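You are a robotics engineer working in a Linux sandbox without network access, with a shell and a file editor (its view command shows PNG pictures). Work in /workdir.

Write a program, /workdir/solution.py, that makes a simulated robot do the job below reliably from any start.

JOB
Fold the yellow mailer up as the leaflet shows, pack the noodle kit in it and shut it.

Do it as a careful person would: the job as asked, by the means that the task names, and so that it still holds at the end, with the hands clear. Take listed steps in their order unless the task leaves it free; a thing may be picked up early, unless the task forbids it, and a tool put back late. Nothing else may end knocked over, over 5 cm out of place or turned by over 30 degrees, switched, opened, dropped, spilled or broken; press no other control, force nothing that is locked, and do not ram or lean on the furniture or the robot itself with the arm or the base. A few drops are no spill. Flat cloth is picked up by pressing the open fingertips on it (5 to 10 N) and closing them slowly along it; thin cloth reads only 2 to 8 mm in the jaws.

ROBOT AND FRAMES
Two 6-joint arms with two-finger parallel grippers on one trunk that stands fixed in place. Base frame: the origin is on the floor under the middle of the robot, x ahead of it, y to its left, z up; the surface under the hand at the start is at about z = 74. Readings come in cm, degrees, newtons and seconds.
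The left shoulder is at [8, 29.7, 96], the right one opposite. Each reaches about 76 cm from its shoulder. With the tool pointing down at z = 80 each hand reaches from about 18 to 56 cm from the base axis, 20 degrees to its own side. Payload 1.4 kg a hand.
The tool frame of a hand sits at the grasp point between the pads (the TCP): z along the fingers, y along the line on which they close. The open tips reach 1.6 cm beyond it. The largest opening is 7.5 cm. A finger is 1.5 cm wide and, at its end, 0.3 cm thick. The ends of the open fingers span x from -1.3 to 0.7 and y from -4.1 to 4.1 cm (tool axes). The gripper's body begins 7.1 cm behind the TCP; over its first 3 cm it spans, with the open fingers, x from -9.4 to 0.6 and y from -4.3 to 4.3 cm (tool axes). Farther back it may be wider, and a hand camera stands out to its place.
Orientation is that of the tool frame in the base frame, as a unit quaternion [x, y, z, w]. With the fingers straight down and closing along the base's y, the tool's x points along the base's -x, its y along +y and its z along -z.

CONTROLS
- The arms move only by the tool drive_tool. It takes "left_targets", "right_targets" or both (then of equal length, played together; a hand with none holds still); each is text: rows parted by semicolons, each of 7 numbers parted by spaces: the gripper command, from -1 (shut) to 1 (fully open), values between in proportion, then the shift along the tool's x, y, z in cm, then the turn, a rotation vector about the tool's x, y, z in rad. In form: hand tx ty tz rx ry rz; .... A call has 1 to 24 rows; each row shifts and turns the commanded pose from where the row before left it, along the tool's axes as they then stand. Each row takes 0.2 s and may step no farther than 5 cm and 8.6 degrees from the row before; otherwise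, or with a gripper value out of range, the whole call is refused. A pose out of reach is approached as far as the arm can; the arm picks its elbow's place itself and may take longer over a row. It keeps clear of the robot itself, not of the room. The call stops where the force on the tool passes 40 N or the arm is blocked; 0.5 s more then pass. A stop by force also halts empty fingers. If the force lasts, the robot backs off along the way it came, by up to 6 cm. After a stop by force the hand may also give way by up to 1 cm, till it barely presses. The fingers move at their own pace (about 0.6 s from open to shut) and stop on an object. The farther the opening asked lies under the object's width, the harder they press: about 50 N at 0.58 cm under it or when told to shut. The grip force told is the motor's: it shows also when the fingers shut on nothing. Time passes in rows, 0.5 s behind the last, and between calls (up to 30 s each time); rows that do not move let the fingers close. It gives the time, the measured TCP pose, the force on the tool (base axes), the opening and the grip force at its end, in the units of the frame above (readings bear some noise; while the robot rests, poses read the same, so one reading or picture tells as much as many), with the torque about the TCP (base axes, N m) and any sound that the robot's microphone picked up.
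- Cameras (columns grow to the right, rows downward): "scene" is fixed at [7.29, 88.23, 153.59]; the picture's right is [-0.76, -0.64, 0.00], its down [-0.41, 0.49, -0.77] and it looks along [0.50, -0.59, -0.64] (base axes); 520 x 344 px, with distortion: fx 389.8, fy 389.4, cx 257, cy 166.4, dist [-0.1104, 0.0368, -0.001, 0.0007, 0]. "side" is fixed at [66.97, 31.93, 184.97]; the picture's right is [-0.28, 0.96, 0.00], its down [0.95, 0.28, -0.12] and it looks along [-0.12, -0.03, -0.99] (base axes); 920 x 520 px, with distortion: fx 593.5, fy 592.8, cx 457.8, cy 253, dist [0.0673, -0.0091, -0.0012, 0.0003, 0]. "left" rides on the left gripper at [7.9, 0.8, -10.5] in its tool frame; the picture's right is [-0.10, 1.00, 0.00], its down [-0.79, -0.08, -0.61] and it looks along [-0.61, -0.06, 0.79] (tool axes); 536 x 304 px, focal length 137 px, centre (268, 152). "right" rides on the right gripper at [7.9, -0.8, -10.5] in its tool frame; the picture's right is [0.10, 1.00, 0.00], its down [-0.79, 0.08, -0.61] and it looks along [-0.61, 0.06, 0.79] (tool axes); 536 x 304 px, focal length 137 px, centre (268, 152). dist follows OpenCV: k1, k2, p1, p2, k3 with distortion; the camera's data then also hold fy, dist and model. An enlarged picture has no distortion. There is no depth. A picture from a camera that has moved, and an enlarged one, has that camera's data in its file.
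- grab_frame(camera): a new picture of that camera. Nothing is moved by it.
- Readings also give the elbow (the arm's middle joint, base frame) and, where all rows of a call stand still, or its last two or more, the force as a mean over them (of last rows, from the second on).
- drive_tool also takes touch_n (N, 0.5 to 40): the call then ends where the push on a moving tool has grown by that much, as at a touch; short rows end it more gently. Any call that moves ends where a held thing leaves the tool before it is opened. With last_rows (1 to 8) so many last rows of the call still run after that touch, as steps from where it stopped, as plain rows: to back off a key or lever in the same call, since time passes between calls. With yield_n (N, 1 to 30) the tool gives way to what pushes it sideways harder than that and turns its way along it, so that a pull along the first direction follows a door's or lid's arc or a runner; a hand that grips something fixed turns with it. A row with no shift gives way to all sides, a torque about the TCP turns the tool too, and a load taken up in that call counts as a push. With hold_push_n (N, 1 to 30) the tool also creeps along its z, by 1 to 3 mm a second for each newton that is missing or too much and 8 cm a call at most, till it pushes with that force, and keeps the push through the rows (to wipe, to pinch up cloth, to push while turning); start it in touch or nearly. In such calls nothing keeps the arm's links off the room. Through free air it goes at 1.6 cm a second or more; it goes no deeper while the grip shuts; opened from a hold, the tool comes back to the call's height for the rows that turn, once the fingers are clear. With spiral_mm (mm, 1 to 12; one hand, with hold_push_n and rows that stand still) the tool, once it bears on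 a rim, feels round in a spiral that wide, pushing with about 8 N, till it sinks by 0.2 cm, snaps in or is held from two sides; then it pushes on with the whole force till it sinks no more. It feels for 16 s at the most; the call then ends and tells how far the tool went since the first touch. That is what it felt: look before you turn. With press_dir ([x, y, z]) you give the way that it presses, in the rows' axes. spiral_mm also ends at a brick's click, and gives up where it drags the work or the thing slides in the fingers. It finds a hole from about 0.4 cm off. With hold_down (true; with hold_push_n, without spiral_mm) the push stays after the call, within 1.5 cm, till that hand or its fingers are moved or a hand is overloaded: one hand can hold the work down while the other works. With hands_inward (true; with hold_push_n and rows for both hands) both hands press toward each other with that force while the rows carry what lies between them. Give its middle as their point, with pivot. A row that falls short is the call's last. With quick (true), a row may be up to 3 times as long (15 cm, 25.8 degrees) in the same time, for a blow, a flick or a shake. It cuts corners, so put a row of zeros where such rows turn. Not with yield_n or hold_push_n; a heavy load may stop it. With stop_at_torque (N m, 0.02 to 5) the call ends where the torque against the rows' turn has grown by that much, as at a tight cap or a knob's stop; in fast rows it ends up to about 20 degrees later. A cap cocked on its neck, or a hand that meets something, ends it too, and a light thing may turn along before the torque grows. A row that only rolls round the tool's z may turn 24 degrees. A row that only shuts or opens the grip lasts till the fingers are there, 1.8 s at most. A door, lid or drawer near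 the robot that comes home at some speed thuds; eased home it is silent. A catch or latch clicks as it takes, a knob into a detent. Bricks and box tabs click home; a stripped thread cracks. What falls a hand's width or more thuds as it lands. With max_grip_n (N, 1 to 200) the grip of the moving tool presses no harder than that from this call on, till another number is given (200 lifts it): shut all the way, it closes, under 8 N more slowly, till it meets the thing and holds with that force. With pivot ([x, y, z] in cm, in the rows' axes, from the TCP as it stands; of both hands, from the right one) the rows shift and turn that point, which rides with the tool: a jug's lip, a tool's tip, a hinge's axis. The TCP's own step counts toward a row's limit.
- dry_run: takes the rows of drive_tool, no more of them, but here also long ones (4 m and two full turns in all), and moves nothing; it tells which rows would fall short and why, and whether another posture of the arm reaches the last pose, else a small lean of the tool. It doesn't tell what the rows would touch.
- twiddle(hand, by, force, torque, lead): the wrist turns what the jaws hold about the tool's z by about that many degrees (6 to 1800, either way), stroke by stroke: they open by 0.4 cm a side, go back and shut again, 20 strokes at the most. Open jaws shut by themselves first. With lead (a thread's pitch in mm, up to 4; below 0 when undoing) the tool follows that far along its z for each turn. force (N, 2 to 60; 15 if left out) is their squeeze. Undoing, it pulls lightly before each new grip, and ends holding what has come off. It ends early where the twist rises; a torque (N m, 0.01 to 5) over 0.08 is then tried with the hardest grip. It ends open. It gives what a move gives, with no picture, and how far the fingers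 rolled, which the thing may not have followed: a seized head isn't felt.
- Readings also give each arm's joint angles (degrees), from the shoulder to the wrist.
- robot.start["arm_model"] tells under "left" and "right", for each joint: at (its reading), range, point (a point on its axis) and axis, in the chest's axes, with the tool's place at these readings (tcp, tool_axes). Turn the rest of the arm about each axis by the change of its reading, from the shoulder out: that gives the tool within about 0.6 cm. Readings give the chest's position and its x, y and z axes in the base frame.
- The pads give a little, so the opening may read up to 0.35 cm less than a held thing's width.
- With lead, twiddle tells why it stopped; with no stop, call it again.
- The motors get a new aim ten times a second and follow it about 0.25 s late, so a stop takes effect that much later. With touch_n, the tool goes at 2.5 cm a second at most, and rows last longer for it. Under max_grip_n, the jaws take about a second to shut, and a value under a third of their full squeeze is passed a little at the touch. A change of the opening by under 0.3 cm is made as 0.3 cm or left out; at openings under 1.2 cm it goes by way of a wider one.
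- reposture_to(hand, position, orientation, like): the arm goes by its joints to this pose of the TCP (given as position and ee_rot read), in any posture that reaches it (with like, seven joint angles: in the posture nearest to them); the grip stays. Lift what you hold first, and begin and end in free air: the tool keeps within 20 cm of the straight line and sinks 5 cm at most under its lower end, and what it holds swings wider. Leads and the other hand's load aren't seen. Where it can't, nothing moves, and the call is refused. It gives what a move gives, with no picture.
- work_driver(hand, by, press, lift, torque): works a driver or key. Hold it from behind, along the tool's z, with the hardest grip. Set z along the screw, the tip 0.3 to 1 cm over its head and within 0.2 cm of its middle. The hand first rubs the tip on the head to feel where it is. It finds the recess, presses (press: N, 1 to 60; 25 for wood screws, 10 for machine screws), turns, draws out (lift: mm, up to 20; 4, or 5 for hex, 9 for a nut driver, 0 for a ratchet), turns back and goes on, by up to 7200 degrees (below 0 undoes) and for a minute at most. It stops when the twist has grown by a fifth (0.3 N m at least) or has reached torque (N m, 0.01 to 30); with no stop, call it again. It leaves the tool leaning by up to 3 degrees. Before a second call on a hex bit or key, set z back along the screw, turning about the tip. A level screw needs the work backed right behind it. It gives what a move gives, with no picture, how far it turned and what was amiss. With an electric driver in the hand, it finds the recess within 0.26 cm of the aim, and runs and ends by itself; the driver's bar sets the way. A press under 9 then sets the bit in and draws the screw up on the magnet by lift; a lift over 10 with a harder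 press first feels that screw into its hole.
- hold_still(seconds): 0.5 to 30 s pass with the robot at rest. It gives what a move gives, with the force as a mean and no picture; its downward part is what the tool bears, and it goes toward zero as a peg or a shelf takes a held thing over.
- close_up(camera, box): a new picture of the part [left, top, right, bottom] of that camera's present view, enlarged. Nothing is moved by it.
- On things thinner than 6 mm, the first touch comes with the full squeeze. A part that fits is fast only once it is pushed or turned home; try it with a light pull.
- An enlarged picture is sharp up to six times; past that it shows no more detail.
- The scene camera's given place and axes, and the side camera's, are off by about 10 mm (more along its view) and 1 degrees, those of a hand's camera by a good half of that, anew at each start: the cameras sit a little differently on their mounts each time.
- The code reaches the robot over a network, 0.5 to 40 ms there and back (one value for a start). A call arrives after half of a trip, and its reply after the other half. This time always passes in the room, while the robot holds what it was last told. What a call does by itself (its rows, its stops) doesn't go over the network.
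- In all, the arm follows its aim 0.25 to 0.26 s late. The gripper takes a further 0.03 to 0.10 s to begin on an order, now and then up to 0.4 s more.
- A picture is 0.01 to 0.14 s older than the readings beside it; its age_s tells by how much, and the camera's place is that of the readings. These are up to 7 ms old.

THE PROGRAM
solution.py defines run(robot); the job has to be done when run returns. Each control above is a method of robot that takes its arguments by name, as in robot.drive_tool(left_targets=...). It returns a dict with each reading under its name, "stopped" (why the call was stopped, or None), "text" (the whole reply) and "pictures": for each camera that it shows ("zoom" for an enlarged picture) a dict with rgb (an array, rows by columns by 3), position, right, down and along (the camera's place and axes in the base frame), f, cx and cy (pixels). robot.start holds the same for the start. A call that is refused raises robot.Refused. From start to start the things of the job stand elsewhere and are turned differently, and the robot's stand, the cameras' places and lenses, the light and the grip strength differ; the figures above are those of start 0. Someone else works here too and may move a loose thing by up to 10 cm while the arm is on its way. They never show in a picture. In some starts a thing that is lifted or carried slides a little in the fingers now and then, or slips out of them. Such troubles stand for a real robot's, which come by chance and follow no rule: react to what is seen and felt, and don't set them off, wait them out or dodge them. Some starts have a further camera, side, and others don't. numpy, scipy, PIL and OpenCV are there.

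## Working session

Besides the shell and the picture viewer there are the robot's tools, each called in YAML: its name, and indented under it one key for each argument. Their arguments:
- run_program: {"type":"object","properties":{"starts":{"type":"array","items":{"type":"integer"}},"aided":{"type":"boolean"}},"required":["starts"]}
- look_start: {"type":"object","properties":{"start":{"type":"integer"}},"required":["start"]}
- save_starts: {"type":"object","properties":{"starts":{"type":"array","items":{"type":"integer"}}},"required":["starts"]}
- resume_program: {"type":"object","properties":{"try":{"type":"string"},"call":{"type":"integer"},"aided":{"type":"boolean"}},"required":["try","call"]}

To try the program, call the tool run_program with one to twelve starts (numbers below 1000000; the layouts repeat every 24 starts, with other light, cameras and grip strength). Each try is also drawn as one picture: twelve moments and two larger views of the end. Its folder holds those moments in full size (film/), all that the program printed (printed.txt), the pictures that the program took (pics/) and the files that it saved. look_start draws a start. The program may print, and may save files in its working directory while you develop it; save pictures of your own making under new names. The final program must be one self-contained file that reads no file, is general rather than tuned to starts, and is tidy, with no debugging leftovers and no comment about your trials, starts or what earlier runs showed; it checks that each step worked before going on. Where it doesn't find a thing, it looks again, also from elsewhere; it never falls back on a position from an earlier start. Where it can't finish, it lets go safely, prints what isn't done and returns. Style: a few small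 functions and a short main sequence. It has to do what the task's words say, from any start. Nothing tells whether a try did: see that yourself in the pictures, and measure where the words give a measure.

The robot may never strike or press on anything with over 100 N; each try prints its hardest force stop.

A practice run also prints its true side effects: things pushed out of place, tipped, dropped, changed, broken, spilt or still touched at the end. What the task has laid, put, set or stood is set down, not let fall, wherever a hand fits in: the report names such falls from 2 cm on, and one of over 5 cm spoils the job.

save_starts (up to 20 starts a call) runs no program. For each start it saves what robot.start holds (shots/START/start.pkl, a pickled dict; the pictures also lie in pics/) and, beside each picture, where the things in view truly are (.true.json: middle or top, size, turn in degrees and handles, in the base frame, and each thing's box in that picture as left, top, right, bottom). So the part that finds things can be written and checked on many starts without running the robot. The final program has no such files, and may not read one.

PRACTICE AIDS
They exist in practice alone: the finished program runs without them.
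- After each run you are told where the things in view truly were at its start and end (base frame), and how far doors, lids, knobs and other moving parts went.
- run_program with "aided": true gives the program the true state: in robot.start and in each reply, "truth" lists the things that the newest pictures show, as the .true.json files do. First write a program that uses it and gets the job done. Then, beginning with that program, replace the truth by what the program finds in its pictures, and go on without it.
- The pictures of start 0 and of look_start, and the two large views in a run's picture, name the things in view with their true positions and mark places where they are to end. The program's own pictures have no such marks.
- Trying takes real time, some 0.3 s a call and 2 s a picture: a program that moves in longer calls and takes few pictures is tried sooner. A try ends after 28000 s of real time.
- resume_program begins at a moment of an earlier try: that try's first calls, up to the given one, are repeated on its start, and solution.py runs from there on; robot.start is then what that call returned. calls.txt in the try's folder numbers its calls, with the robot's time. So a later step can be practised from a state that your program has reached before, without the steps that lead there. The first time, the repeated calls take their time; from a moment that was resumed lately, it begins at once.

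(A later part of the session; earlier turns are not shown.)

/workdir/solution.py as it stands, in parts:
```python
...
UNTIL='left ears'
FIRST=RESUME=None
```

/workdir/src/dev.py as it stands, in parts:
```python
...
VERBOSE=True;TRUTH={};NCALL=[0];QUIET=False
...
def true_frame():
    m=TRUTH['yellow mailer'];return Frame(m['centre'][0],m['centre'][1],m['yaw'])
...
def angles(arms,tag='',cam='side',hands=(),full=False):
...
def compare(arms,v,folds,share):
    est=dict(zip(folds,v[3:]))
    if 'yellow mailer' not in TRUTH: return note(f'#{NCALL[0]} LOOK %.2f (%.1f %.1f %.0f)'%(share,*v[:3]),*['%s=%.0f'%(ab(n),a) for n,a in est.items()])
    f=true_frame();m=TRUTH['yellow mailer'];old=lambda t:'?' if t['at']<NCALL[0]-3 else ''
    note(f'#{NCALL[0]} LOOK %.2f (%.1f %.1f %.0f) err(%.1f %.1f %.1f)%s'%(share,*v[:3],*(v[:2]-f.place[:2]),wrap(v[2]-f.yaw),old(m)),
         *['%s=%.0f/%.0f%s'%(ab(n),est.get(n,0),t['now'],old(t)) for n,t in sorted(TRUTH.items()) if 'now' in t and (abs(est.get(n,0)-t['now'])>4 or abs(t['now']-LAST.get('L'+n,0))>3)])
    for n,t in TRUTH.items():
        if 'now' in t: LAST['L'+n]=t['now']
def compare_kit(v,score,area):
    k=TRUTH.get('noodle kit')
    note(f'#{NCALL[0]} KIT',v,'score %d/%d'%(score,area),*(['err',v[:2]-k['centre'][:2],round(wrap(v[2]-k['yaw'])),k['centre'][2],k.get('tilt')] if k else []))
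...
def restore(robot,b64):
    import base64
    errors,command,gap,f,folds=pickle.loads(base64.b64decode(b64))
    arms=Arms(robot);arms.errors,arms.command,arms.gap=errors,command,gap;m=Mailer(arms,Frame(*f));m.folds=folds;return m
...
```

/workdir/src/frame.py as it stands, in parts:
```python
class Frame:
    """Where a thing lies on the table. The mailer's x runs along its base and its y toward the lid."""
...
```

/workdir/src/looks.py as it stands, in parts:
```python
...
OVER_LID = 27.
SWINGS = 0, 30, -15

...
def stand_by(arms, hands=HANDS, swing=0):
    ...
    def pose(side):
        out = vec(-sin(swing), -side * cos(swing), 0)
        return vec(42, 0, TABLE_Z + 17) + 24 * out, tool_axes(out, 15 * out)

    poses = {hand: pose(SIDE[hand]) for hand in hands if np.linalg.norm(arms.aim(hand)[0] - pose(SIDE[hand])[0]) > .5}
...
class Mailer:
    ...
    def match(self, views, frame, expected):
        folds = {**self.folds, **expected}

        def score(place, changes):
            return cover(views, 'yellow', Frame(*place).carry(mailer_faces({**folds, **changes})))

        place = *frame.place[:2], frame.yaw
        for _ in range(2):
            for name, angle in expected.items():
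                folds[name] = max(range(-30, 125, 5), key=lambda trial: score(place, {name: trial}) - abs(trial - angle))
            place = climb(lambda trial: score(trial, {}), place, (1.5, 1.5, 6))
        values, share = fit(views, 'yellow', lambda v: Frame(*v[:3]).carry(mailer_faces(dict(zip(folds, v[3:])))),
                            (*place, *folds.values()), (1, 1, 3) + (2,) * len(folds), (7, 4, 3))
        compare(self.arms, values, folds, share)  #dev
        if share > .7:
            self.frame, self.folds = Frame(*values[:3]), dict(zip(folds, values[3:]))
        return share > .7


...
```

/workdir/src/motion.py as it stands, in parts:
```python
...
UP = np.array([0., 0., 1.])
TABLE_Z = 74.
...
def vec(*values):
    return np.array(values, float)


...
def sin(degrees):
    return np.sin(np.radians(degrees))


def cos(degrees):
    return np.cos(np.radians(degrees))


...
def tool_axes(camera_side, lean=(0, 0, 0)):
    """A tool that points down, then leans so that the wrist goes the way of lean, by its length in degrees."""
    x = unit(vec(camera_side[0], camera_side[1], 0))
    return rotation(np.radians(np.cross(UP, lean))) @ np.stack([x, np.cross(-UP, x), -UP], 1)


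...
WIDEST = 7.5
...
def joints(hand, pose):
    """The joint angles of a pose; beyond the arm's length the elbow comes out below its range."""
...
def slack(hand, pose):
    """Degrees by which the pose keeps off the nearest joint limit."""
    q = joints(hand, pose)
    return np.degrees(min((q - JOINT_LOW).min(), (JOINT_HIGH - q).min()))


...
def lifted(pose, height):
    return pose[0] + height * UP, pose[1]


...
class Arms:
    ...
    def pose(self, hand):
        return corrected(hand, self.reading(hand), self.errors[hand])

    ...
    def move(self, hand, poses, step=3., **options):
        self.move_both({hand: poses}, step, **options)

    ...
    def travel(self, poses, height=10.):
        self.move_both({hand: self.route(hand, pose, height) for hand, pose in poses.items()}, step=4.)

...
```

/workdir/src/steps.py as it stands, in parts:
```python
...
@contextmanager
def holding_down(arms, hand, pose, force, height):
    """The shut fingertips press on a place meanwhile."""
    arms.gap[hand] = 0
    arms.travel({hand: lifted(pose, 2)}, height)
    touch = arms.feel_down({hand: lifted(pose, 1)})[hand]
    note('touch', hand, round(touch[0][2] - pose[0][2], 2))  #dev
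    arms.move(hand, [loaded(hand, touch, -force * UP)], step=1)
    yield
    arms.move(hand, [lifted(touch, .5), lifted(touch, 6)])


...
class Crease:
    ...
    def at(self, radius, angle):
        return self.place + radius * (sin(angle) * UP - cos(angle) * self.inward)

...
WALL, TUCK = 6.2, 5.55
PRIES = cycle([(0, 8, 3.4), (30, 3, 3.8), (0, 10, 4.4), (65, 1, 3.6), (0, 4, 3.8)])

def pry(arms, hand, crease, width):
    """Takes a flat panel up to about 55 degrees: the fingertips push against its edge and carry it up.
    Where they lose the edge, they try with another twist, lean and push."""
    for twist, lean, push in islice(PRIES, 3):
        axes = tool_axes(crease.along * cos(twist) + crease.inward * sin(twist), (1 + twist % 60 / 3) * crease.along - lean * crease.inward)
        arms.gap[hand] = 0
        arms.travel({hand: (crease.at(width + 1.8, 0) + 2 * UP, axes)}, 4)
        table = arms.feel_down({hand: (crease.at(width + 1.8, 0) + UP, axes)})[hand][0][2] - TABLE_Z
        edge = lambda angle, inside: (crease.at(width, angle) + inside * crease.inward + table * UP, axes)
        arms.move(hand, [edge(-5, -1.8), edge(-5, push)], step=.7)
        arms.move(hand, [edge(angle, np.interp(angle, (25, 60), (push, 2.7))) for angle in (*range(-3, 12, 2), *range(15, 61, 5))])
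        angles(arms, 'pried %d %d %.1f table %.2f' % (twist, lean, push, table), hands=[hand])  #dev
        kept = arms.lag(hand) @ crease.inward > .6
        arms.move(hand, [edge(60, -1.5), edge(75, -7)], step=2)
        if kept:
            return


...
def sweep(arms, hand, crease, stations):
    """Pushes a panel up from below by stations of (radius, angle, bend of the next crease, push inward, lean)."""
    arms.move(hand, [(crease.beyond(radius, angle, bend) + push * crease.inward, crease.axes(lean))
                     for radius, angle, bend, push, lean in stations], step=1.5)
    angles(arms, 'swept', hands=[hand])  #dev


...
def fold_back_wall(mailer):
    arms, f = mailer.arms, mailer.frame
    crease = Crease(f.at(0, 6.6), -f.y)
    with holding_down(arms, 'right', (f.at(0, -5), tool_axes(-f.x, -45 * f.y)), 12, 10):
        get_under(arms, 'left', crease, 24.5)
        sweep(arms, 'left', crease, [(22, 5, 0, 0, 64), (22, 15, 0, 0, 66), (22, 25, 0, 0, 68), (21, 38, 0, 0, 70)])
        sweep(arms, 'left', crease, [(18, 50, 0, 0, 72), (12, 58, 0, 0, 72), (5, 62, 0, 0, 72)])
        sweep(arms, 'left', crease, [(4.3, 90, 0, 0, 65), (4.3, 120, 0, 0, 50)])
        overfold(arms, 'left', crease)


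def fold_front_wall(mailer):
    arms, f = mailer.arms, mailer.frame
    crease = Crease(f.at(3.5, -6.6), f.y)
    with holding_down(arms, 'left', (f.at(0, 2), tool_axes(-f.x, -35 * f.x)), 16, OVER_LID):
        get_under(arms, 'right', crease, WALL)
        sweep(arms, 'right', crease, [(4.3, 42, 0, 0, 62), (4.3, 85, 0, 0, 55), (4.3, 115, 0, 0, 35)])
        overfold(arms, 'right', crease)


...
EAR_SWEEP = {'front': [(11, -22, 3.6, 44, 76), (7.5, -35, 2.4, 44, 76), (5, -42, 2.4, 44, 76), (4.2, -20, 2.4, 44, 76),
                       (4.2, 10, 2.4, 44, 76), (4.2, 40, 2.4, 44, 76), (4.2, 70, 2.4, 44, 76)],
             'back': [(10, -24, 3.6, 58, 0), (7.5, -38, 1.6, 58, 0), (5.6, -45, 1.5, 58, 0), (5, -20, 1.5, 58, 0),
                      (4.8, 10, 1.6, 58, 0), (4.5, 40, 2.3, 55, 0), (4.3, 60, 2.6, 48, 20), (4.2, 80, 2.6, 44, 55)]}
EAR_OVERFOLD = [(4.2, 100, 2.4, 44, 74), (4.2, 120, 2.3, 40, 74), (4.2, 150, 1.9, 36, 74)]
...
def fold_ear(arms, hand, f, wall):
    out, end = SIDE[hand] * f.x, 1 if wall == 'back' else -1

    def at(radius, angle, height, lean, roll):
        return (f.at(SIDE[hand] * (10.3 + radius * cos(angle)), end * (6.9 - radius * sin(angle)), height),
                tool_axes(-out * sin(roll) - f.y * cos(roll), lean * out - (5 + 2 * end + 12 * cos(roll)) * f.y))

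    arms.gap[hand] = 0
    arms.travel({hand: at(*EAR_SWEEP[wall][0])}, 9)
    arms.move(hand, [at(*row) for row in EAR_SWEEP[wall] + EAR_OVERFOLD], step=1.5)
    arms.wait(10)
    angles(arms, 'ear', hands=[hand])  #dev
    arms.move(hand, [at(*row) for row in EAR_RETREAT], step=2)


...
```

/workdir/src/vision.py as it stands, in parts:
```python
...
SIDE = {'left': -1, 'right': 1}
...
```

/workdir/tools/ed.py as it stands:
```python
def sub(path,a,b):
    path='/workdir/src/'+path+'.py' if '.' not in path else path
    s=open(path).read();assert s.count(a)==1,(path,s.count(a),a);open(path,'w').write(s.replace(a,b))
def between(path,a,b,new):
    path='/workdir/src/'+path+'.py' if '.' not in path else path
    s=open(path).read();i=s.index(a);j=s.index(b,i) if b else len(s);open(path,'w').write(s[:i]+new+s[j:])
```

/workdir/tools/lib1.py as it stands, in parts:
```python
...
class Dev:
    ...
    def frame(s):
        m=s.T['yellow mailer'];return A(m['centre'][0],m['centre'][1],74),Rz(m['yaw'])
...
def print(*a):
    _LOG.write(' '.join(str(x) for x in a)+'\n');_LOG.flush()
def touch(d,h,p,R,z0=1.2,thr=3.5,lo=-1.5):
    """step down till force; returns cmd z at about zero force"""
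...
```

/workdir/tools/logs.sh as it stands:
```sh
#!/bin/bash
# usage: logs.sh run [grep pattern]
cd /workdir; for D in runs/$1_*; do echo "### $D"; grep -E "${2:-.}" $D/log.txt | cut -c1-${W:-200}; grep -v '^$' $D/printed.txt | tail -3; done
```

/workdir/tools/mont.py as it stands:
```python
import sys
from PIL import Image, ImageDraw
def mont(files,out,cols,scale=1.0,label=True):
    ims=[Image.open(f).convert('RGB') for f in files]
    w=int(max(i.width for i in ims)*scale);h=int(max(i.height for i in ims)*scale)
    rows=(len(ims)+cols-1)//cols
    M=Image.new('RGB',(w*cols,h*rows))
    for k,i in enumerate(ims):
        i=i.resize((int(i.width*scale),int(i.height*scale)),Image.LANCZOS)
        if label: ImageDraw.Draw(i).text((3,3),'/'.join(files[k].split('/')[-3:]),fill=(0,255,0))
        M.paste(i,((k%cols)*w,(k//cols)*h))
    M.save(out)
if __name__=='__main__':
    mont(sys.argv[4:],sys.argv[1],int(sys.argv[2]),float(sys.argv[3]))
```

View /workdir/v/a.png

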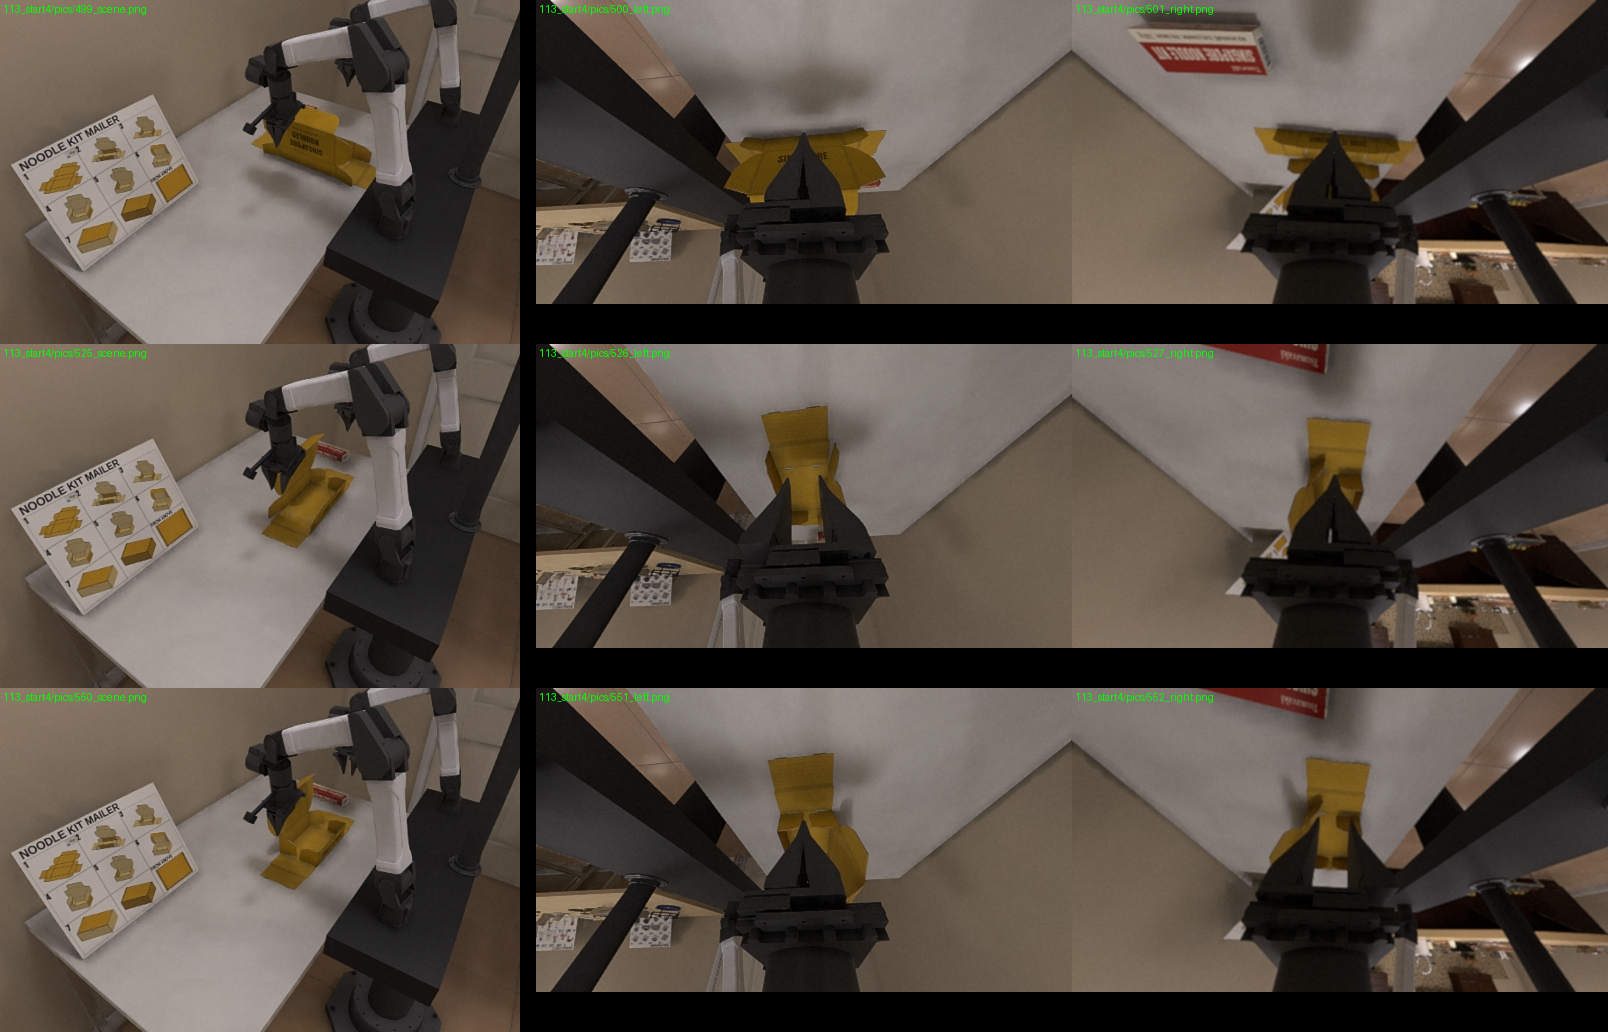

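```bash
cd /workdir && sed -n '/== raise tuck/,$p' runs/113_start4/log.txt | cut -c1-210; sed -n '/== raise tuck/,$p' runs/113_start1/log.txt | cut -c1-210
```

```text
== raise tuck @361 t=586
touch right 0.15
#373 under: M(40.7 1.8 -1 0) fr=31 tu=30  | l(-0.1 29.3 1.2) lag(0.4 0.0 0.0) F(2 1 -1)
#375 swept: M(40.7 1.8 -1 1) ba=25 li=14 tu=35  | l(0.0 23.0 12.7) lag(0.2 -0.1 0.3) F(1 2 -2)
#377 swept: M(40.6 1.8 -1 0) ba=69 li=0 tu=28  | l(0.1 8.8 4.6) lag(0.1 -0.1 -0.1) F(-1 3 1)
#379 swept: M(40.6 1.3 -1 19) ba=51  | l(0.1 5.3 3.1) lag(0.1 -0.6 0.6) F(0 8 1)
#393 over 158 tip 156: M(40.3 1.0 1 8) ba=93  | l(-0.0 6.3 0.4) lag(0.5 -3.1 1.2) F(-1 10 1)
#400 LOOK 0.87 (40.4 -0.8 1) err(0.2 -0.2 0.6) ba=36/42 fr=38/31 tu=4/30
touch right 0.24
#410 under: M(40.2 -0.6 0 0) ba=22 li=-3  | l(-0.5 29.3 1.1) lag(0.4 0.1 0.1) F(0 1 -2)
#412 swept: ba=38 li=-0  | l(-0.4 23.0 12.9) lag(0.3 0.0 0.1) F(-0 -1 1)
#414 swept: ba=69  | l(-0.1 8.7 4.5) lag(0.2 0.0 -0.0) F(-0 2 0)
#416 swept: ba=126  | l(-0.0 4.4 3.6) lag(0.2 -0.2 0.1) F(1 2 -1)
#425 over 148 tip 144: LBea=-28 RBea=-28 ba=149 li=-9 tu=22  | l(-0.1 3.1 2.4) lag(0.2 -0.3 -0.1) F(-2 5 8)
#432 LOOK 0.92 (40.2 -0.6 0) err(0.0 -0.0 0.2) ba=89/89 fr=37/31 LBea=-14/-13 RBea=-14/-13 tu=21/23
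== back @432 t=726
touch left 0.65
#441 under: LBea=-12 RBea=-12 ba=75 li=-0  | r(3.2 -11.5 1.2) lag(0.3 0.1 -0.0) F(-0 -0 -1)
#443 swept: fr=108  | r(3.2 -5.6 3.4) lag(0.3 0.7 0.5) F(1 -3 0)
#452 over 148 tip 143: LFea=-11 RFea=-11 fr=144  | r(3.1 -3.9 2.2) lag(0.3 0.7 0.1) F(1 -4 5)
#459 LOOK 1.40 (40.3 -0.2 0) err(-0.0 0.2 0.4) ba=78/75 fr=93/86 tu=22/67
== front @459 t=789
#466 LOOK 1.05 (41.8 -0.3 -88) err(0.1 0.0 -0.5) tu=22/67?
#471 ear: M(41.6 -0.4 -89 0) LFea=-1 RFea=152 fr=87  | r(7.1 -4.5 1.6) lag(-0.5 -0.1 0.3) F(3 1 -2)
#477 ear: M(41.0 1.2 -86 0) RBea=54 RFea=89 Rsi=2 Rwi=-6 fr=89 li=-2  | r(9.6 8.5 3.0) lag(-1.2 -3.3 -1.1) F(11 4 18)
#484 LOOK 1.03 (41.0 0.9 -88) err(0.1 0.1 -0.0) ba=90/89? RBea=85/40 RFea=85/89 tu=22/65
== right ears @484 t=870
#490 LOOK 1.08 (41.5 0.4 -90) err(0.1 0.2 -0.8) RBea=84/40 RFea=85/89 tu=22/65?
#495 ear: M(41.4 0.2 -89 0) LFea=150 RBea=40 Rsi=0 ba=88 fr=87  | l(-7.2 -4.2 1.7) lag(0.2 -0.5 0.2) F(-3 3 0)
#501 ear: LBea=152 LFea=89 ba=81  | l(-6.6 4.8 2.0) lag(-0.2 0.2 -0.1) F(-1 -1 0)
#508 LOOK 0.97 (41.6 0.2 -89) err(0.2 0.0 -0.0) ba=80/81? LBea=90/90 LFea=85/88 RBea=84/40 RFea=85/89 tu=22/65
== left ears @508 t=944
== raise tuck @179 t=327
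touch right 0.12
#189 under: tu=40  | l(0.1 29.4 1.0) lag(0.0 0.1 0.2) F(0 0 -0)
#191 swept: M(41.3 0.8 4 1) ba=23 li=13 tu=47  | l(0.1 23.1 12.5) lag(-0.0 -0.1 0.4) F(1 2 0)
#193 swept: M(41.3 0.8 4 0) ba=62 li=0 tu=38  | l(0.1 8.8 4.3) lag(-0.1 -0.1 0.1) F(-1 4 1)
#195 swept: M(41.3 0.5 4 17) ba=53  | l(0.1 5.3 2.9) lag(-0.2 -0.7 0.8) F(-1 7 -0)
#207 over 154 tip 145: M(41.1 0.3 5 8) ba=94  | l(-0.0 6.1 0.6) lag(0.2 -3.0 1.3) F(1 10 2)
#214 LOOK 0.92 (40.9 0.4 5) err(-0.2 0.0 0.5) ba=48/45 LBea=-5/0 tu=16/38
touch right 0.07
#226 under: M(41.1 0.7 5 0) ba=44  | l(-0.6 29.3 1.1) lag(0.1 0.1 0.1) F(-1 1 -1)
#228 swept:  | l(-0.5 23.0 12.7) lag(0.1 0.1 0.2) F(0 1 -0)
#230 swept: ba=66  | l(-0.2 8.8 4.6) lag(-0.0 0.0 -0.2) F(-1 0 1)
#232 swept: ba=128  | l(-0.1 4.4 3.5) lag(-0.1 -0.1 0.3) F(0 3 -1)
#241 over 148 tip 143: M(41.1 0.3 6 0) LBea=-25 RBea=-25 ba=148 li=-9 tu=28  | l(-0.2 3.4 2.4) lag(0.1 -0.3 -0.2) F(-1 5 8)
#248 LOOK 0.90 (40.9 0.2 5) err(-0.2 -0.2 -0.7) ba=88/88 LBea=-15/-12 RBea=-15/-12 tu=12/31
== back @248 t=465
touch left 0.80
#257 under: LBea=-12 RBea=-12 ba=75 li=0  | r(3.0 -11.4 1.1) lag(0.1 -0.1 0.1) F(1 0 -1)
#259 swept: fr=114  | r(3.3 -5.3 3.6) lag(-0.2 0.3 0.3) F(2 -3 -1)
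#268 over 148 tip 143: LFea=-10 RFea=-10 fr=143  | r(3.2 -3.7 2.4) lag(-0.1 0.4 -0.1) F(0 -3 6)
#275 LOOK 1.03 (40.8 0.4 5) err(-0.5 -0.1 -0.6) ba=80/75 fr=115/85 LBea=-16/-12 LFea=25/-1 li=-4/0 RFea=-15/-1 tu=12/66
== front @275 t=528
#282 LOOK 0.91 (42.3 -0.5 -89) err(-0.0 -0.2 0.4) fr=116/86 LFea=25/-1 RFea=-14/-1 tu=12/66?
#287 ear: M(42.3 -0.3 -89 0) LFea=-1 RFea=153 fr=86  | r(7.0 -4.4 2.0) lag(-0.1 -0.4 -0.1) F(1 1 -1)
#293 ear: RBea=153 RFea=91 ba=77  | r(6.8 5.0 2.1) lag(0.0 -0.1 -0.2) F(0 -1 0)
#300 LOOK 0.78 (42.3 -0.5 -89) err(0.0 -0.2 0.1) fr=115/86? LFea=25/-1 RBea=90/91 RFea=85/91 tu=12/66
== right ears @300 t=608
#306 LOOK 0.89 (42.1 0.0 -91) err(0.1 0.0 0.5) fr=114/86 LFea=25/-1 RFea=85/91 tu=12/66?
#311 ear: M(42.0 0.1 -90 0) LFea=150 RBea=91  | l(-6.8 -4.1 1.7) lag(0.1 -0.5 0.2) F(-4 3 0)
#317 ear: M(42.0 0.1 -91 0) LBea=156 LFea=89 ba=79  | l(-6.5 4.8 2.0) lag(-0.1 0.1 -0.1) F(-0 -0 0)
#324 LOOK 0.79 (42.1 -0.2 -90) err(0.1 -0.3 0.7) fr=114/86? LBea=85/93 LFea=85/89 RFea=85/91 tu=12/66
== left ears @324 t=682
```

```bash
cd /workdir && python3 -c "
from PIL import Image
a=[Image.open('runs/113_start4/pics/%s_side.png'%n).crop((130,0,530,300)).resize((800,600),Image.LANCZOS) for n in (513,520)]
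M=Image.new('RGB',(1600,600));M.paste(a[0],(0,0));M.paste(a[1],(800,0));M.save('v/a.png')"; sed -n '514,522p' runs/113_start4/calls.txt | cut -c1-150
```

```text
(no output)
```

View /workdir/v/a.png

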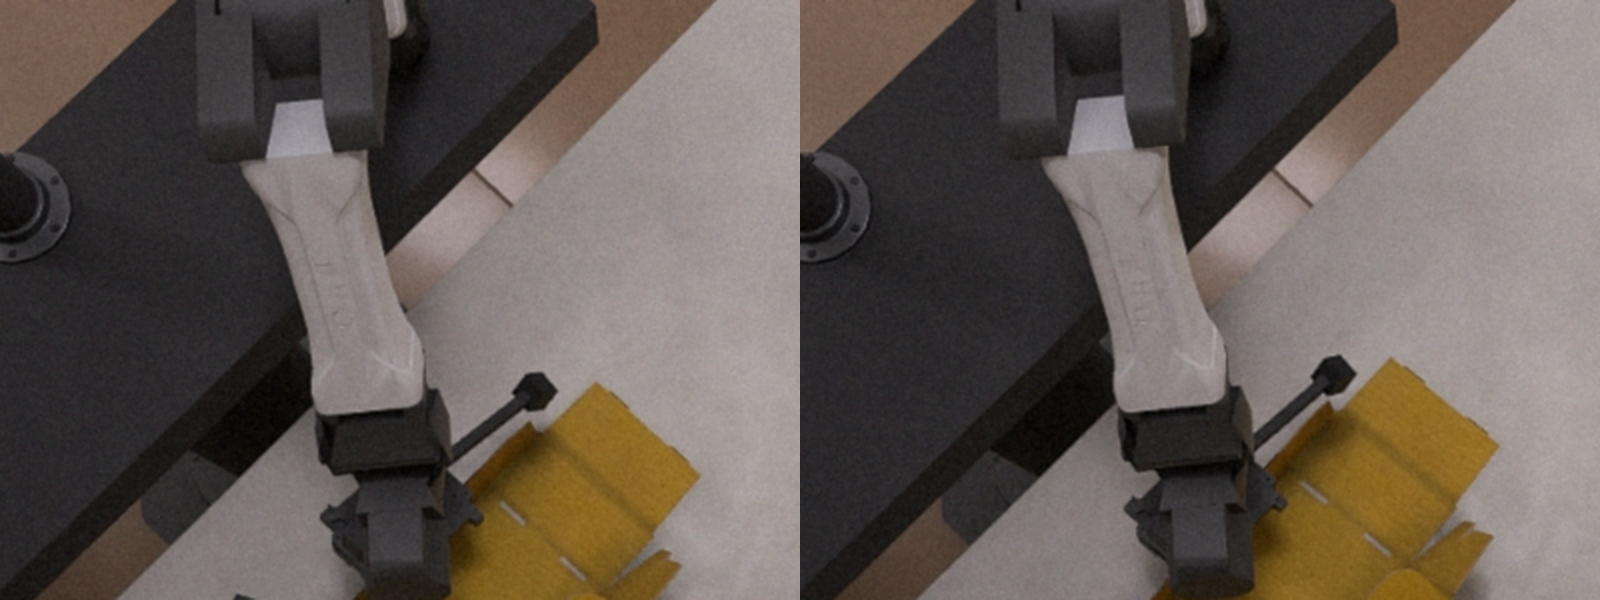

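```bash
cd /workdir && cat > /tmp/e.py <<'EOF'
exec(open('tools/ed.py').read())
sub('steps',"PRIES = cycle([(0, 8, 3.4), (30, 3, 3.8), (0, 10, 4.4), (65, 1, 3.6), (0, 4, 3.8)])","PRIES = cycle([(65, 1, 3.6), (50, 2, 4), (65, 3, 4.2), (30, 3, 3.8)])")
sub('steps',"(1 + twist % 60 / 3) * crease.along","(18 - twist / 4.4) * crease.along")
sub('steps',"""def holding_down(arms, hand, pose, force, height):
    \"\"\"The shut fingertips press on a place meanwhile.\"\"\"
    arms.gap[hand] = 0
    arms.travel({hand: lifted(pose, 2)}, height)
""","""def holding_down(arms, hand, pose, force, height, aside=(0, 0, 0)):
    \"\"\"The shut fingertips press on a place meanwhile. They come down and leave a little aside of it.\"\"\"
    arms.gap[hand] = 0
    arms.travel({hand: (pose[0] + aside + 2 * UP, pose[1])}, height)
""")
sub('steps',"arms.move(hand, [lifted(touch, .5), lifted(touch, 6)])","arms.move(hand, [lifted(touch, .5), lifted(touch, 6), (touch[0] + aside + 10 * UP, touch[1])])")
sub('steps',"(f.at(0, -5), tool_axes(-f.x, -45 * f.y)), 12, 10)","(f.at(0, -5), tool_axes(-f.x, -45 * f.y)), 18, 10)")
sub('steps',"""        sweep(arms, 'left', crease, [(18, 50, 0, 0, 72), (12, 58, 0, 0, 72), (5, 62, 0, 0, 72)])
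        sweep(arms, 'left', crease, [(4.3, 90, 0, 0, 65), (4.3, 120, 0, 0, 50)])
""","""        sweep(arms, 'left', crease, [(18, 50, 0, 0, 72), (13, 65, 0, 0, 72), (11, 85, 0, 0, 68)])
        sweep(arms, 'left', crease, [(8, 100, 0, 0, 62), (4.6, 105, 0, 0, 58)])
        sweep(arms, 'left', crease, [(4.3, 120, 0, 0, 50)])
""")
sub('steps',"(f.at(0, 2), tool_axes(-f.x, -35 * f.x)), 16, OVER_LID)","(f.at(0, 1.5), tool_axes(-f.x, -42 * f.x - 9 * f.y)), 16, OVER_LID, -4 * f.y)")
sub('steps',"""    arms.move(hand, [at(*row) for row in EAR_SWEEP[wall] + EAR_OVERFOLD], step=1.5)
""","""    for row in EAR_SWEEP[wall] + EAR_OVERFOLD:
        arms.move(hand, [at(*row)], step=1.5)
        if VERBOSE and wall=='back': angles(arms, str(row), hands=[hand])  #dev
""")
sub('looks',"""        out = vec(-sin(swing), -side * cos(swing), 0)
        return vec(42, 0, TABLE_Z + 17) + 24 * out, tool_axes(out, 15 * out)
""","""        out = vec(-sin(swing), -side * cos(swing), 0)
        return vec(45, 0, TABLE_Z + 15) + 26 * out, tool_axes(side * np.cross(out, UP), 40 * out), WIDEST
""")
EOF
python3 /tmp/e.py; cat > /tmp/t.py <<'EOF'
exec(open('/workdir/tools/vt.py').read())
for swing in (0,30,-15):
  for hand,side in SIDE.items():
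    out = vec(-sin(swing), -side * cos(swing), 0)
    p=vec(45, 0, TABLE_Z + 15) + 26 * out, tool_axes(side * np.cross(out, UP), 40 * out)
    print(swing,hand,p[0],p[1][:,0],slack(hand,p),np.degrees(joints(hand,p)))
EOF
python3 /tmp/t.py
```

```text
0 left [45. 26. 89.] [-1.  0.  0.] 14.085866160385173 [10.1  44.03 70.43 73.91 39.26 13.1 ]
0 right [ 45. -26.  89.] [-1.  0.  0.] 14.085866160385173 [-10.1   44.03  70.43  73.91 -39.26 -13.1 ]
30 left [32.   22.52 89.  ] [-0.87 -0.5   0.  ] 38.88015886590203 [ 11.49  -3.37 136.12  32.33  37.56 -23.6 ]
30 right [ 32.   -22.52  89.  ] [-0.87  0.5   0.  ] 38.88015886590203 [-11.49  -3.37 136.12  32.33 -37.56  23.6 ]
-15 left [51.73 25.11 89.  ] [-0.97  0.26 -0.  ] -19.55206718153288 [  5.72  75.24  13.75 107.55  36.96  26.28]
-15 right [ 51.73 -25.11  89.  ] [-0.97 -0.26 -0.  ] -19.55206718153288 [ -5.72  75.24  13.75 107.55 -36.96 -26.28]
```

```bash
cd /workdir && cat > mk.sh <<'EOF'
#!/bin/bash
# usage: mk.sh [UNTIL] [FIRST run afterstage]   (embeds the checkpoints of all starts of that run)
cd /workdir; cat src/motion.py src/frame.py src/vision.py src/looks.py src/steps.py src/dev.py exp.py > solution.py
echo "UNTIL='$1'" >> solution.py
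if [ -n "$2" ]; then python3 - "$2" "$3" "$4" >> solution.py <<'PY'
import sys,glob,re,base64
first,runs,after=sys.argv[1:];R={}
for run in runs.split(','):
  for d in sorted(glob.glob(f'runs/{run}_*')):
    for m in re.finditer(r'== %s @(\d+) t=(\d+)'%after,open(d+'/log.txt').read()):
        R[int(m[2])]=base64.b64encode(open(f'{d}/cp{m[1]}.pkl','rb').read()).decode();print(d,m[1],m[2],file=sys.stderr)
print(f'FIRST={first!r};RESUME={R!r}')
PY
else echo "FIRST=RESUME=None" >> solution.py; fi
python3 -m py_compile solution.py
EOF
python3 - <<'EOF'
exec(open('/workdir/tools/ed.py').read())
sub('dev',"pickle.loads(base64.b64decode(b64))","pickle.loads(base64.b64decode(b64[min(b64,key=lambda t:abs(t-robot.start['time']))]))")
sub('looks',"SWINGS = 0, 30, -15","SWINGS = 0, 30, 15")
sub('looks',"vec(45, 0, TABLE_Z + 15)","vec(44, 0, TABLE_Z + 15)")
EOF
./mk.sh 'left ears' back 113 'raise tuck'
```

```text
runs/113_start0 384 639
runs/113_start1 179 327
runs/113_start14 288 491
runs/113_start4 361 586
runs/113_start5 212 373
```

resume_program:
  try: "113_start4"
  call: 361
  aided: true

```text
start 4: the program ran to its end; ended at 881 s after 162 calls; force stops 0; side effects: none; picture: runs/114_start4/film.png
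truly, at the start (base frame, cm): yellow mailer middle [47.4, 7.8, 74.1], turned 137.0 degrees; noodle kit middle [34.3, -27.0, 75.9], turned 46.0 degrees; yellow mailer inside top [47.1, 7.5, 74.2], turned 137.0 degrees; yellow mailer right outer wall middle [37.3, 17.0, 74.1], turned to 0.0 degrees (shut 90.0, open 0.0); yellow mailer right wall top middle [34.9, 19.3, 74.1], turned to 0.0 degrees (shut 90.0, open 0.0); yellow mailer right inner wall middle [32.4, 21.5, 74.1], turned to 0.0 degrees (shut 90.0, open 0.0); yellow mailer right back ear middle [31.1, 9.7, 74.1], turned to 0.0 degrees (shut 90.0, open 0.0); yellow mailer right front ear middle [44.1, 23.8, 74.1], turned to -0.0 degrees (shut 90.0, open 0.0); yellow mailer tuck flap middle [28.1, -13.3, 74.1], turned to -0.0 degrees (shut 90.0, open 0.0); yellow mailer back wall middle [40.8, 0.6, 74.1], turned to -0.0 degrees (shut 90.0, open 0.0); yellow mailer lid middle [34.4, -6.4, 74.1], turned to 0.0 degrees (shut 90.0, open 0.0); yellow mailer front wall middle [53.9, 14.9, 74.1], turned to 0.0 degrees (shut 90.0, open 0.0); yellow mailer right lid wing middle [25.3, 1.6, 74.1], turned to 0.0 degrees (shut 90.0, open 0.0); yellow mailer left lid wing middle [43.1, -14.8, 74.1], turned to 0.0 degrees (shut 90.0, open 0.0); yellow mailer left back ear middle [50.7, -8.3, 74.1], turned to 0.0 degrees (shut 90.0, open 0.0); yellow mailer left outer wall middle [57.5, -1.5, 74.1], turned to 0.0 degrees (shut 90.0, open 0.0)
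truly, at the end (base frame, cm): yellow mailer middle [41.6, 0.0, 74.1], turned -89.0 degrees; noodle kit middle [62.0, -24.2, 75.9], turned 2.0 degrees; yellow mailer inside top [42.0, 0.0, 74.2], turned -89.0 degrees; yellow mailer left lid wing middle [50.7, 12.3, 86.7], turned to 0.3 degrees (shut 90.0, open 0.0); yellow mailer right lid wing middle [51.0, -12.0, 86.7], turned to 0.3 degrees (shut 90.0, open 0.0); yellow mailer right inner wall middle [41.8, -20.3, 74.2], turned to -0.0 degrees (shut 90.0, open 0.0); yellow mailer left inner wall middle [41.3, 20.3, 74.1], turned to -0.1 degrees (shut 90.0, open 0.0); yellow mailer left wall top middle [41.4, 17.1, 74.1], turned to -0.2 degrees (shut 90.0, open 0.0); yellow mailer right wall top middle [41.8, -17.0, 74.1], turned to -0.0 degrees (shut 90.0, open 0.0); yellow mailer left back ear middle [45.8, 10.5, 77.6], turned to 89.3 degrees (shut 90.0, open 0.0); yellow mailer left outer wall middle [41.4, 13.7, 74.1], turned to 0.3 degrees (shut 90.0, open 0.0); yellow mailer right outer wall middle [41.7, -13.7, 74.1], turned to 0.4 degrees (shut 90.0, open 0.0); yellow mailer right back ear middle [46.0, -10.3, 77.6], turned to 89.7 degrees (shut 90.0, open 0.0); yellow mailer left front ear middle [37.6, 10.4, 77.2], turned to 88.8 degrees (shut 90.0, open 0.0); yellow mailer right front ear middle [37.9, -10.4, 77.2], turned to 88.8 degrees (shut 90.0, open 0.0); yellow mailer lid middle [50.8, 0.1, 86.5], turned to 0.2 degrees (shut 90.0, open 0.0)
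truly, parts that move: yellow mailer right outer wall turns from 90 (shut) to 0 (open) degrees: 0 at the start, 0 to 0.6 on the way, 0.4 at the end; yellow mailer right wall top turns from 90 (shut) to 0 (open) degrees: 0 at the start, 0 to 0.1 on the way, -0 at the end; yellow mailer right inner wall turns from 90 (shut) to 0 (open) degrees: 0 at the start, 0 to 0 on the way, -0 at the end; yellow mailer right back ear turns from 90 (shut) to 0 (open) degrees: 0 at the start, -23 to 151.3 on the way, 89.7 at the end; yellow mailer right front ear turns from 90 (shut) to 0 (open) degrees: -0 at the start, -14 to 151.5 on the way, 88.8 at the end; yellow mailer tuck flap turns from 90 (shut) to 0 (open) degrees: -0 at the start, -0 to 64.6 on the way, 24.3 at the end; yellow mailer back wall turns from 90 (shut) to 0 (open) degrees: -0 at the start, -0 to 147.5 on the way, 77.8 at the end; yellow mailer lid turns from 90 (shut) to 0 (open) degrees: 0 at the start, -6.3 to 13.6 on the way, 0.2 at the end
```

```bash
cd /workdir && W=190 tools/logs.sh 114; ls runs/114_start4/pics | grep -v side | grep png | tr '\n' ' '
```

```text
### runs/114_start4
touch right 0.26
#10 under: M(40.7 1.8 -1 0) fr=32 tu=30  | l(-0.0 29.3 1.2) lag(0.3 0.1 -0.0) F(1 1 -1)
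#12 swept: ba=26 li=14 tu=35  | l(0.0 23.0 12.6) lag(0.3 -0.1 0.3) F(1 3 -1)
#14 swept: ba=86 li=7 tu=29  | l(-0.1 7.2 10.9) lag(0.2 0.1 0.0) F(-0 2 0)
#16 swept: ba=112 li=1  | l(0.0 5.1 4.6) lag(0.1 0.1 -0.2) F(-1 2 2)
#18 swept: ba=127  | l(0.1 4.0 3.9) lag(-0.0 0.2 -0.2) F(1 1 1)
#26 over 146 tip 142: LBea=-23 RBea=-23 ba=148 li=-6 tu=24  | l(0.0 2.8 2.8) lag(0.0 0.0 -0.4) F(-0 4 5)
#32 LOOK 1.01 (40.5 1.7 -2) err(-0.2 -0.1 -0.8) ba=86/87 fr=31/31 LBea=-14/-10 RBea=-14/-10 tu=19/24
== back @32 t=650
touch left 0.74
#40 under: LBea=-10 RBea=-10 ba=87 li=0  | r(2.8 -11.5 1.3) lag(0.4 0.1 -0.1) F(1 -1 -0) w0.06
#42 swept: fr=112  | r(2.9 -5.5 3.6) lag(0.3 0.6 0.3) F(-0 -3 0) w0.05
#51 over 148 tip 142: LFea=-14 RFea=-14 fr=145  | r(2.9 -3.7 2.3) lag(0.3 0.6 -0.0) F(-0 -4 5) w0.05
#57 LOOK 1.15 (40.6 1.9 -2) err(-0.1 0.1 -0.5) fr=120/86 LFea=21/-1 RFea=-15/-1 tu=20/24
== front @57 t=713
#63 LOOK 1.11 (41.5 -0.4 -89) err(-0.3 0.1 0.4) fr=119/87 LFea=21/-1 RFea=-14/-1
#76 ear: M(41.6 -0.5 -90 0) LFea=-1 RFea=152 fr=87  | r(7.2 -4.3 1.7) lag(-0.6 -0.4 0.2) F(3 3 0)
#80 (10, -24, 3.6, 58, 0): RFea=89  | r(19.3 11.2 3.5) lag(-0.2 0.2 0.1) F(-0 -2 -0)
#82 (7.5, -38, 1.6, 58, 0):  | r(15.9 11.7 1.9) lag(-0.1 0.1 -0.3) F(1 -2 4)
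#84 (5.6, -45, 1.5, 58, 0):  | r(14.1 11.0 1.6) lag(-0.2 0.1 -0.1) F(1 1 1)
#86 (5, -20, 1.5, 58, 0): RBea=-3  | r(14.7 9.0 1.5) lag(-0.0 -0.1 0.0) F(-0 2 0) w0.04
#88 (4.8, 10, 1.6, 58, 0): RBea=21  | r(14.9 6.2 1.5) lag(-0.1 0.2 0.1) F(0 2 -0)
#90 (4.5, 40, 2.3, 55, 0): M(41.6 -0.5 -90 1) RBea=48  | r(13.8 4.1 2.0) lag(-0.2 0.1 0.3) F(0 2 -2)
#92 (4.3, 60, 2.6, 48, 20): M(41.6 -0.5 -90 0) RBea=68 ba=82  | r(12.6 3.2 2.4) lag(-0.3 0.2 0.2) F(0 -0 -2)
#94 (4.2, 80, 2.6, 44, 55): RBea=88  | r(11.1 2.8 2.5) lag(-0.3 0.1 0.1) F(1 -1 0)
#96 (4.2, 100, 2.4, 44, 74): RBea=106  | r(9.7 2.8 2.3) lag(-0.3 0.1 0.1) F(1 -1 1)
#98 (4.2, 120, 2.3, 40, 74): RBea=125  | r(8.2 3.0 2.0) lag(-0.2 0.4 0.3) F(1 0 -1)
#100 (4.2, 150, 1.9, 36, 74): RBea=151 ba=77  | r(6.6 4.6 2.0) lag(-0.2 0.3 -0.1) F(-0 -1 1)
#102 ear: M(41.6 -0.5 -89 0)  | r(6.7 4.5 1.9) lag(-0.2 0.3 -0.0) F(-0 0 1)
#109 LOOK 0.83 (41.2 -0.4 -90) err(-0.4 0.1 -0.9) ba=74/77? fr=117/87? LFea=21/-1 RBea=99/90 RFea=85/89
== right ears @109 t=799
#116 LOOK 0.98 (41.1 0.2 -91) err(-0.5 0.2 -1.0) fr=116/86 LFea=21/-1 RBea=99/90
#129 ear: M(41.5 0.0 -89 0) LFea=152 RBea=90  | l(-7.3 -4.2 1.7) lag(0.3 -0.7 0.2) F(-5 3 1)
#133 (10, -24, 3.6, 58, 0): LFea=89  | l(-19.1 11.1 3.8) lag(-0.1 0.1 -0.2) F(0 -2 1) w0.03
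#135 (7.5, -38, 1.6, 58, 0):  | l(-15.9 11.6 1.8) lag(-0.1 0.1 -0.2) F(-0 1 0) w0.03
#137 (5.6, -45, 1.5, 58, 0):  | l(-14.0 10.7 1.4) lag(-0.1 0.2 0.1) F(-1 2 -1) w0.03
#139 (5, -20, 1.5, 58, 0): LBea=7  | l(-14.7 8.6 1.3) lag(-0.1 0.1 0.2) F(0 1 -1) w0.03
#141 (4.8, 10, 1.6, 58, 0): LBea=24 ba=83  | l(-14.9 6.1 1.5) lag(-0.1 0.0 0.1) F(1 2 -0) w0.03
#143 (4.5, 40, 2.3, 55, 0): LBea=51  | l(-13.8 4.1 2.2) lag(0.0 -0.0 0.1) F(-1 2 -2) w0.02
#145 (4.3, 60, 2.6, 48, 20): LBea=72 ba=81  | l(-12.5 3.2 2.5) lag(-0.0 0.0 0.1) F(-1 0 -2) w0.03
#147 (4.2, 80, 2.6, 44, 55): LBea=90  | l(-11.1 2.7 2.7) lag(-0.0 0.1 -0.1) F(-0 -1 1) w0.03
#149 (4.2, 100, 2.4, 44, 74): LBea=108  | l(-9.6 2.7 2.5) lag(-0.0 0.0 -0.1) F(-0 0 -0) w0.03
#151 (4.2, 120, 2.3, 40, 74): LBea=124  | l(-8.2 2.9 2.2) lag(-0.1 0.2 0.1) F(-1 -0 -1) w0.03
#153 (4.2, 150, 1.9, 36, 74): LBea=150 ba=78  | l(-6.6 4.6 2.0) lag(-0.1 0.1 -0.1) F(-1 -1 1) w0.03
#155 ear:  | l(-6.6 4.6 2.0) lag(-0.1 0.1 -0.1) F(-1 -1 1) w0.03
#162 LOOK 0.82 (41.4 0.2 -90) err(-0.2 0.2 -0.6) fr=114/87? LBea=95/89 LFea=85/89 RBea=98/90
== left ears @162 t=881
404_right.png 436_scene.png 437_left.png 438_right.png 462_scene.png 463_left.png 464_right.png 469_scene.png 470_right.png 515_scene.png 516_left.png 517_right.png 523_scene.png 524_left.png 569_scene.png 570_left.png 571_right.png 
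```

```bash
cd /workdir && python3 tools/mont.py v/a.png 3 1 runs/114_start4/pics/{462_scene,463_left,464_right,515_scene,516_left,517_right,569_scene,570_left,571_right}.png
```

```text
(no output)
```

View /workdir/v/a.png

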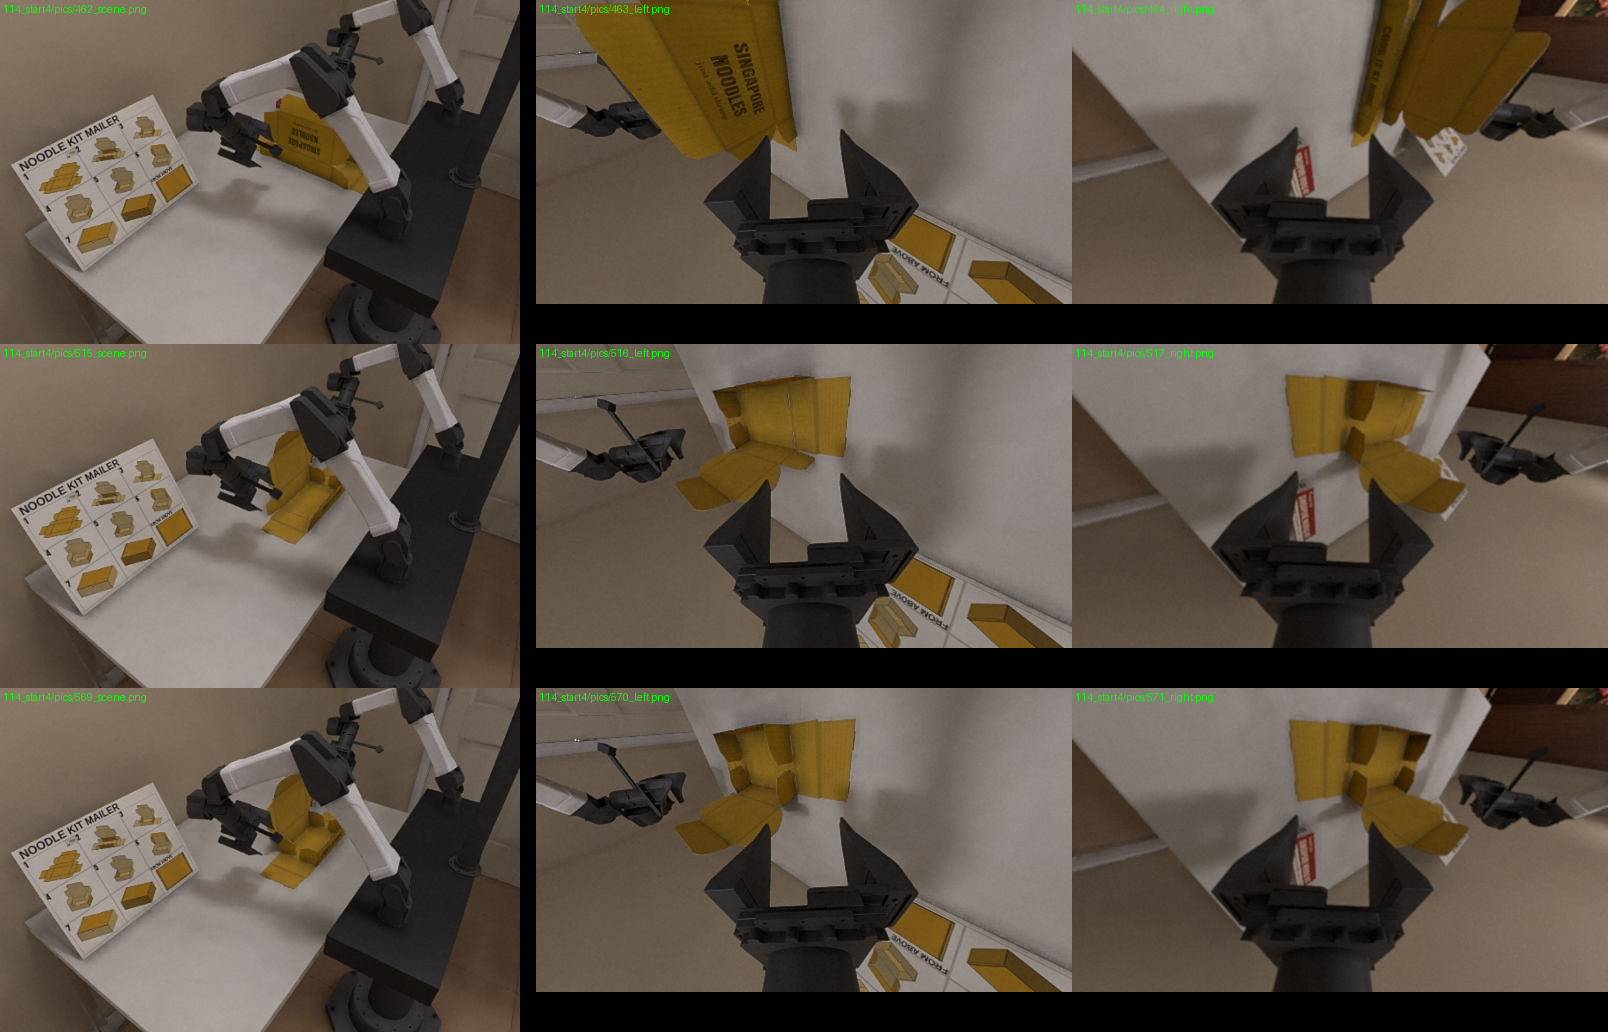

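```bash
cd /workdir && cat > /tmp/e.py <<'EOF'
exec(open('tools/ed.py').read())
sub('looks',"        compare(self.arms, values, folds, share)  #dev\n","        compare(self.arms, values, folds, share);keep(self, views, expected)  #dev\n        if CHEAT and share > .5: self.frame, self.folds = Frame(*values[:3]), {n: TRUTH[n]['now'] for n in folds if n in TRUTH}; return True  #dev\n")
sub('dev',"def compare_kit(","""CHEAT=True
def keep(m,views,expected):
    if 'yellow mailer' in TRUTH:
        f=true_frame();pickle.dump(dict(views=[(v.name,v.picture,v.reading) for v in views],errors=m.arms.errors,frame=(*m.frame.place[:2],m.frame.yaw),folds=m.folds,expected=expected,
            true=(*f.place[:2],f.yaw),now={n:(t['now'],NCALL[0]-t['at']) for n,t in TRUTH.items() if 'now' in t}),open(f'look{NCALL[0]}.pkl','wb'))
def compare_kit(""")
sub('steps',"""    for row in EAR_SWEEP[wall] + EAR_OVERFOLD:
        arms.move(hand, [at(*row)], step=1.5)
        if VERBOSE and wall=='back': angles(arms, str(row), hands=[hand])  #dev
""","""    arms.move(hand, [at(*row) for row in EAR_SWEEP[wall] + EAR_OVERFOLD], step=1.5)
""")
EOF
python3 /tmp/e.py; ./mk.sh 'right side' 'left side' 114 'left ears'
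```

```text
runs/114_start4 162 881
```

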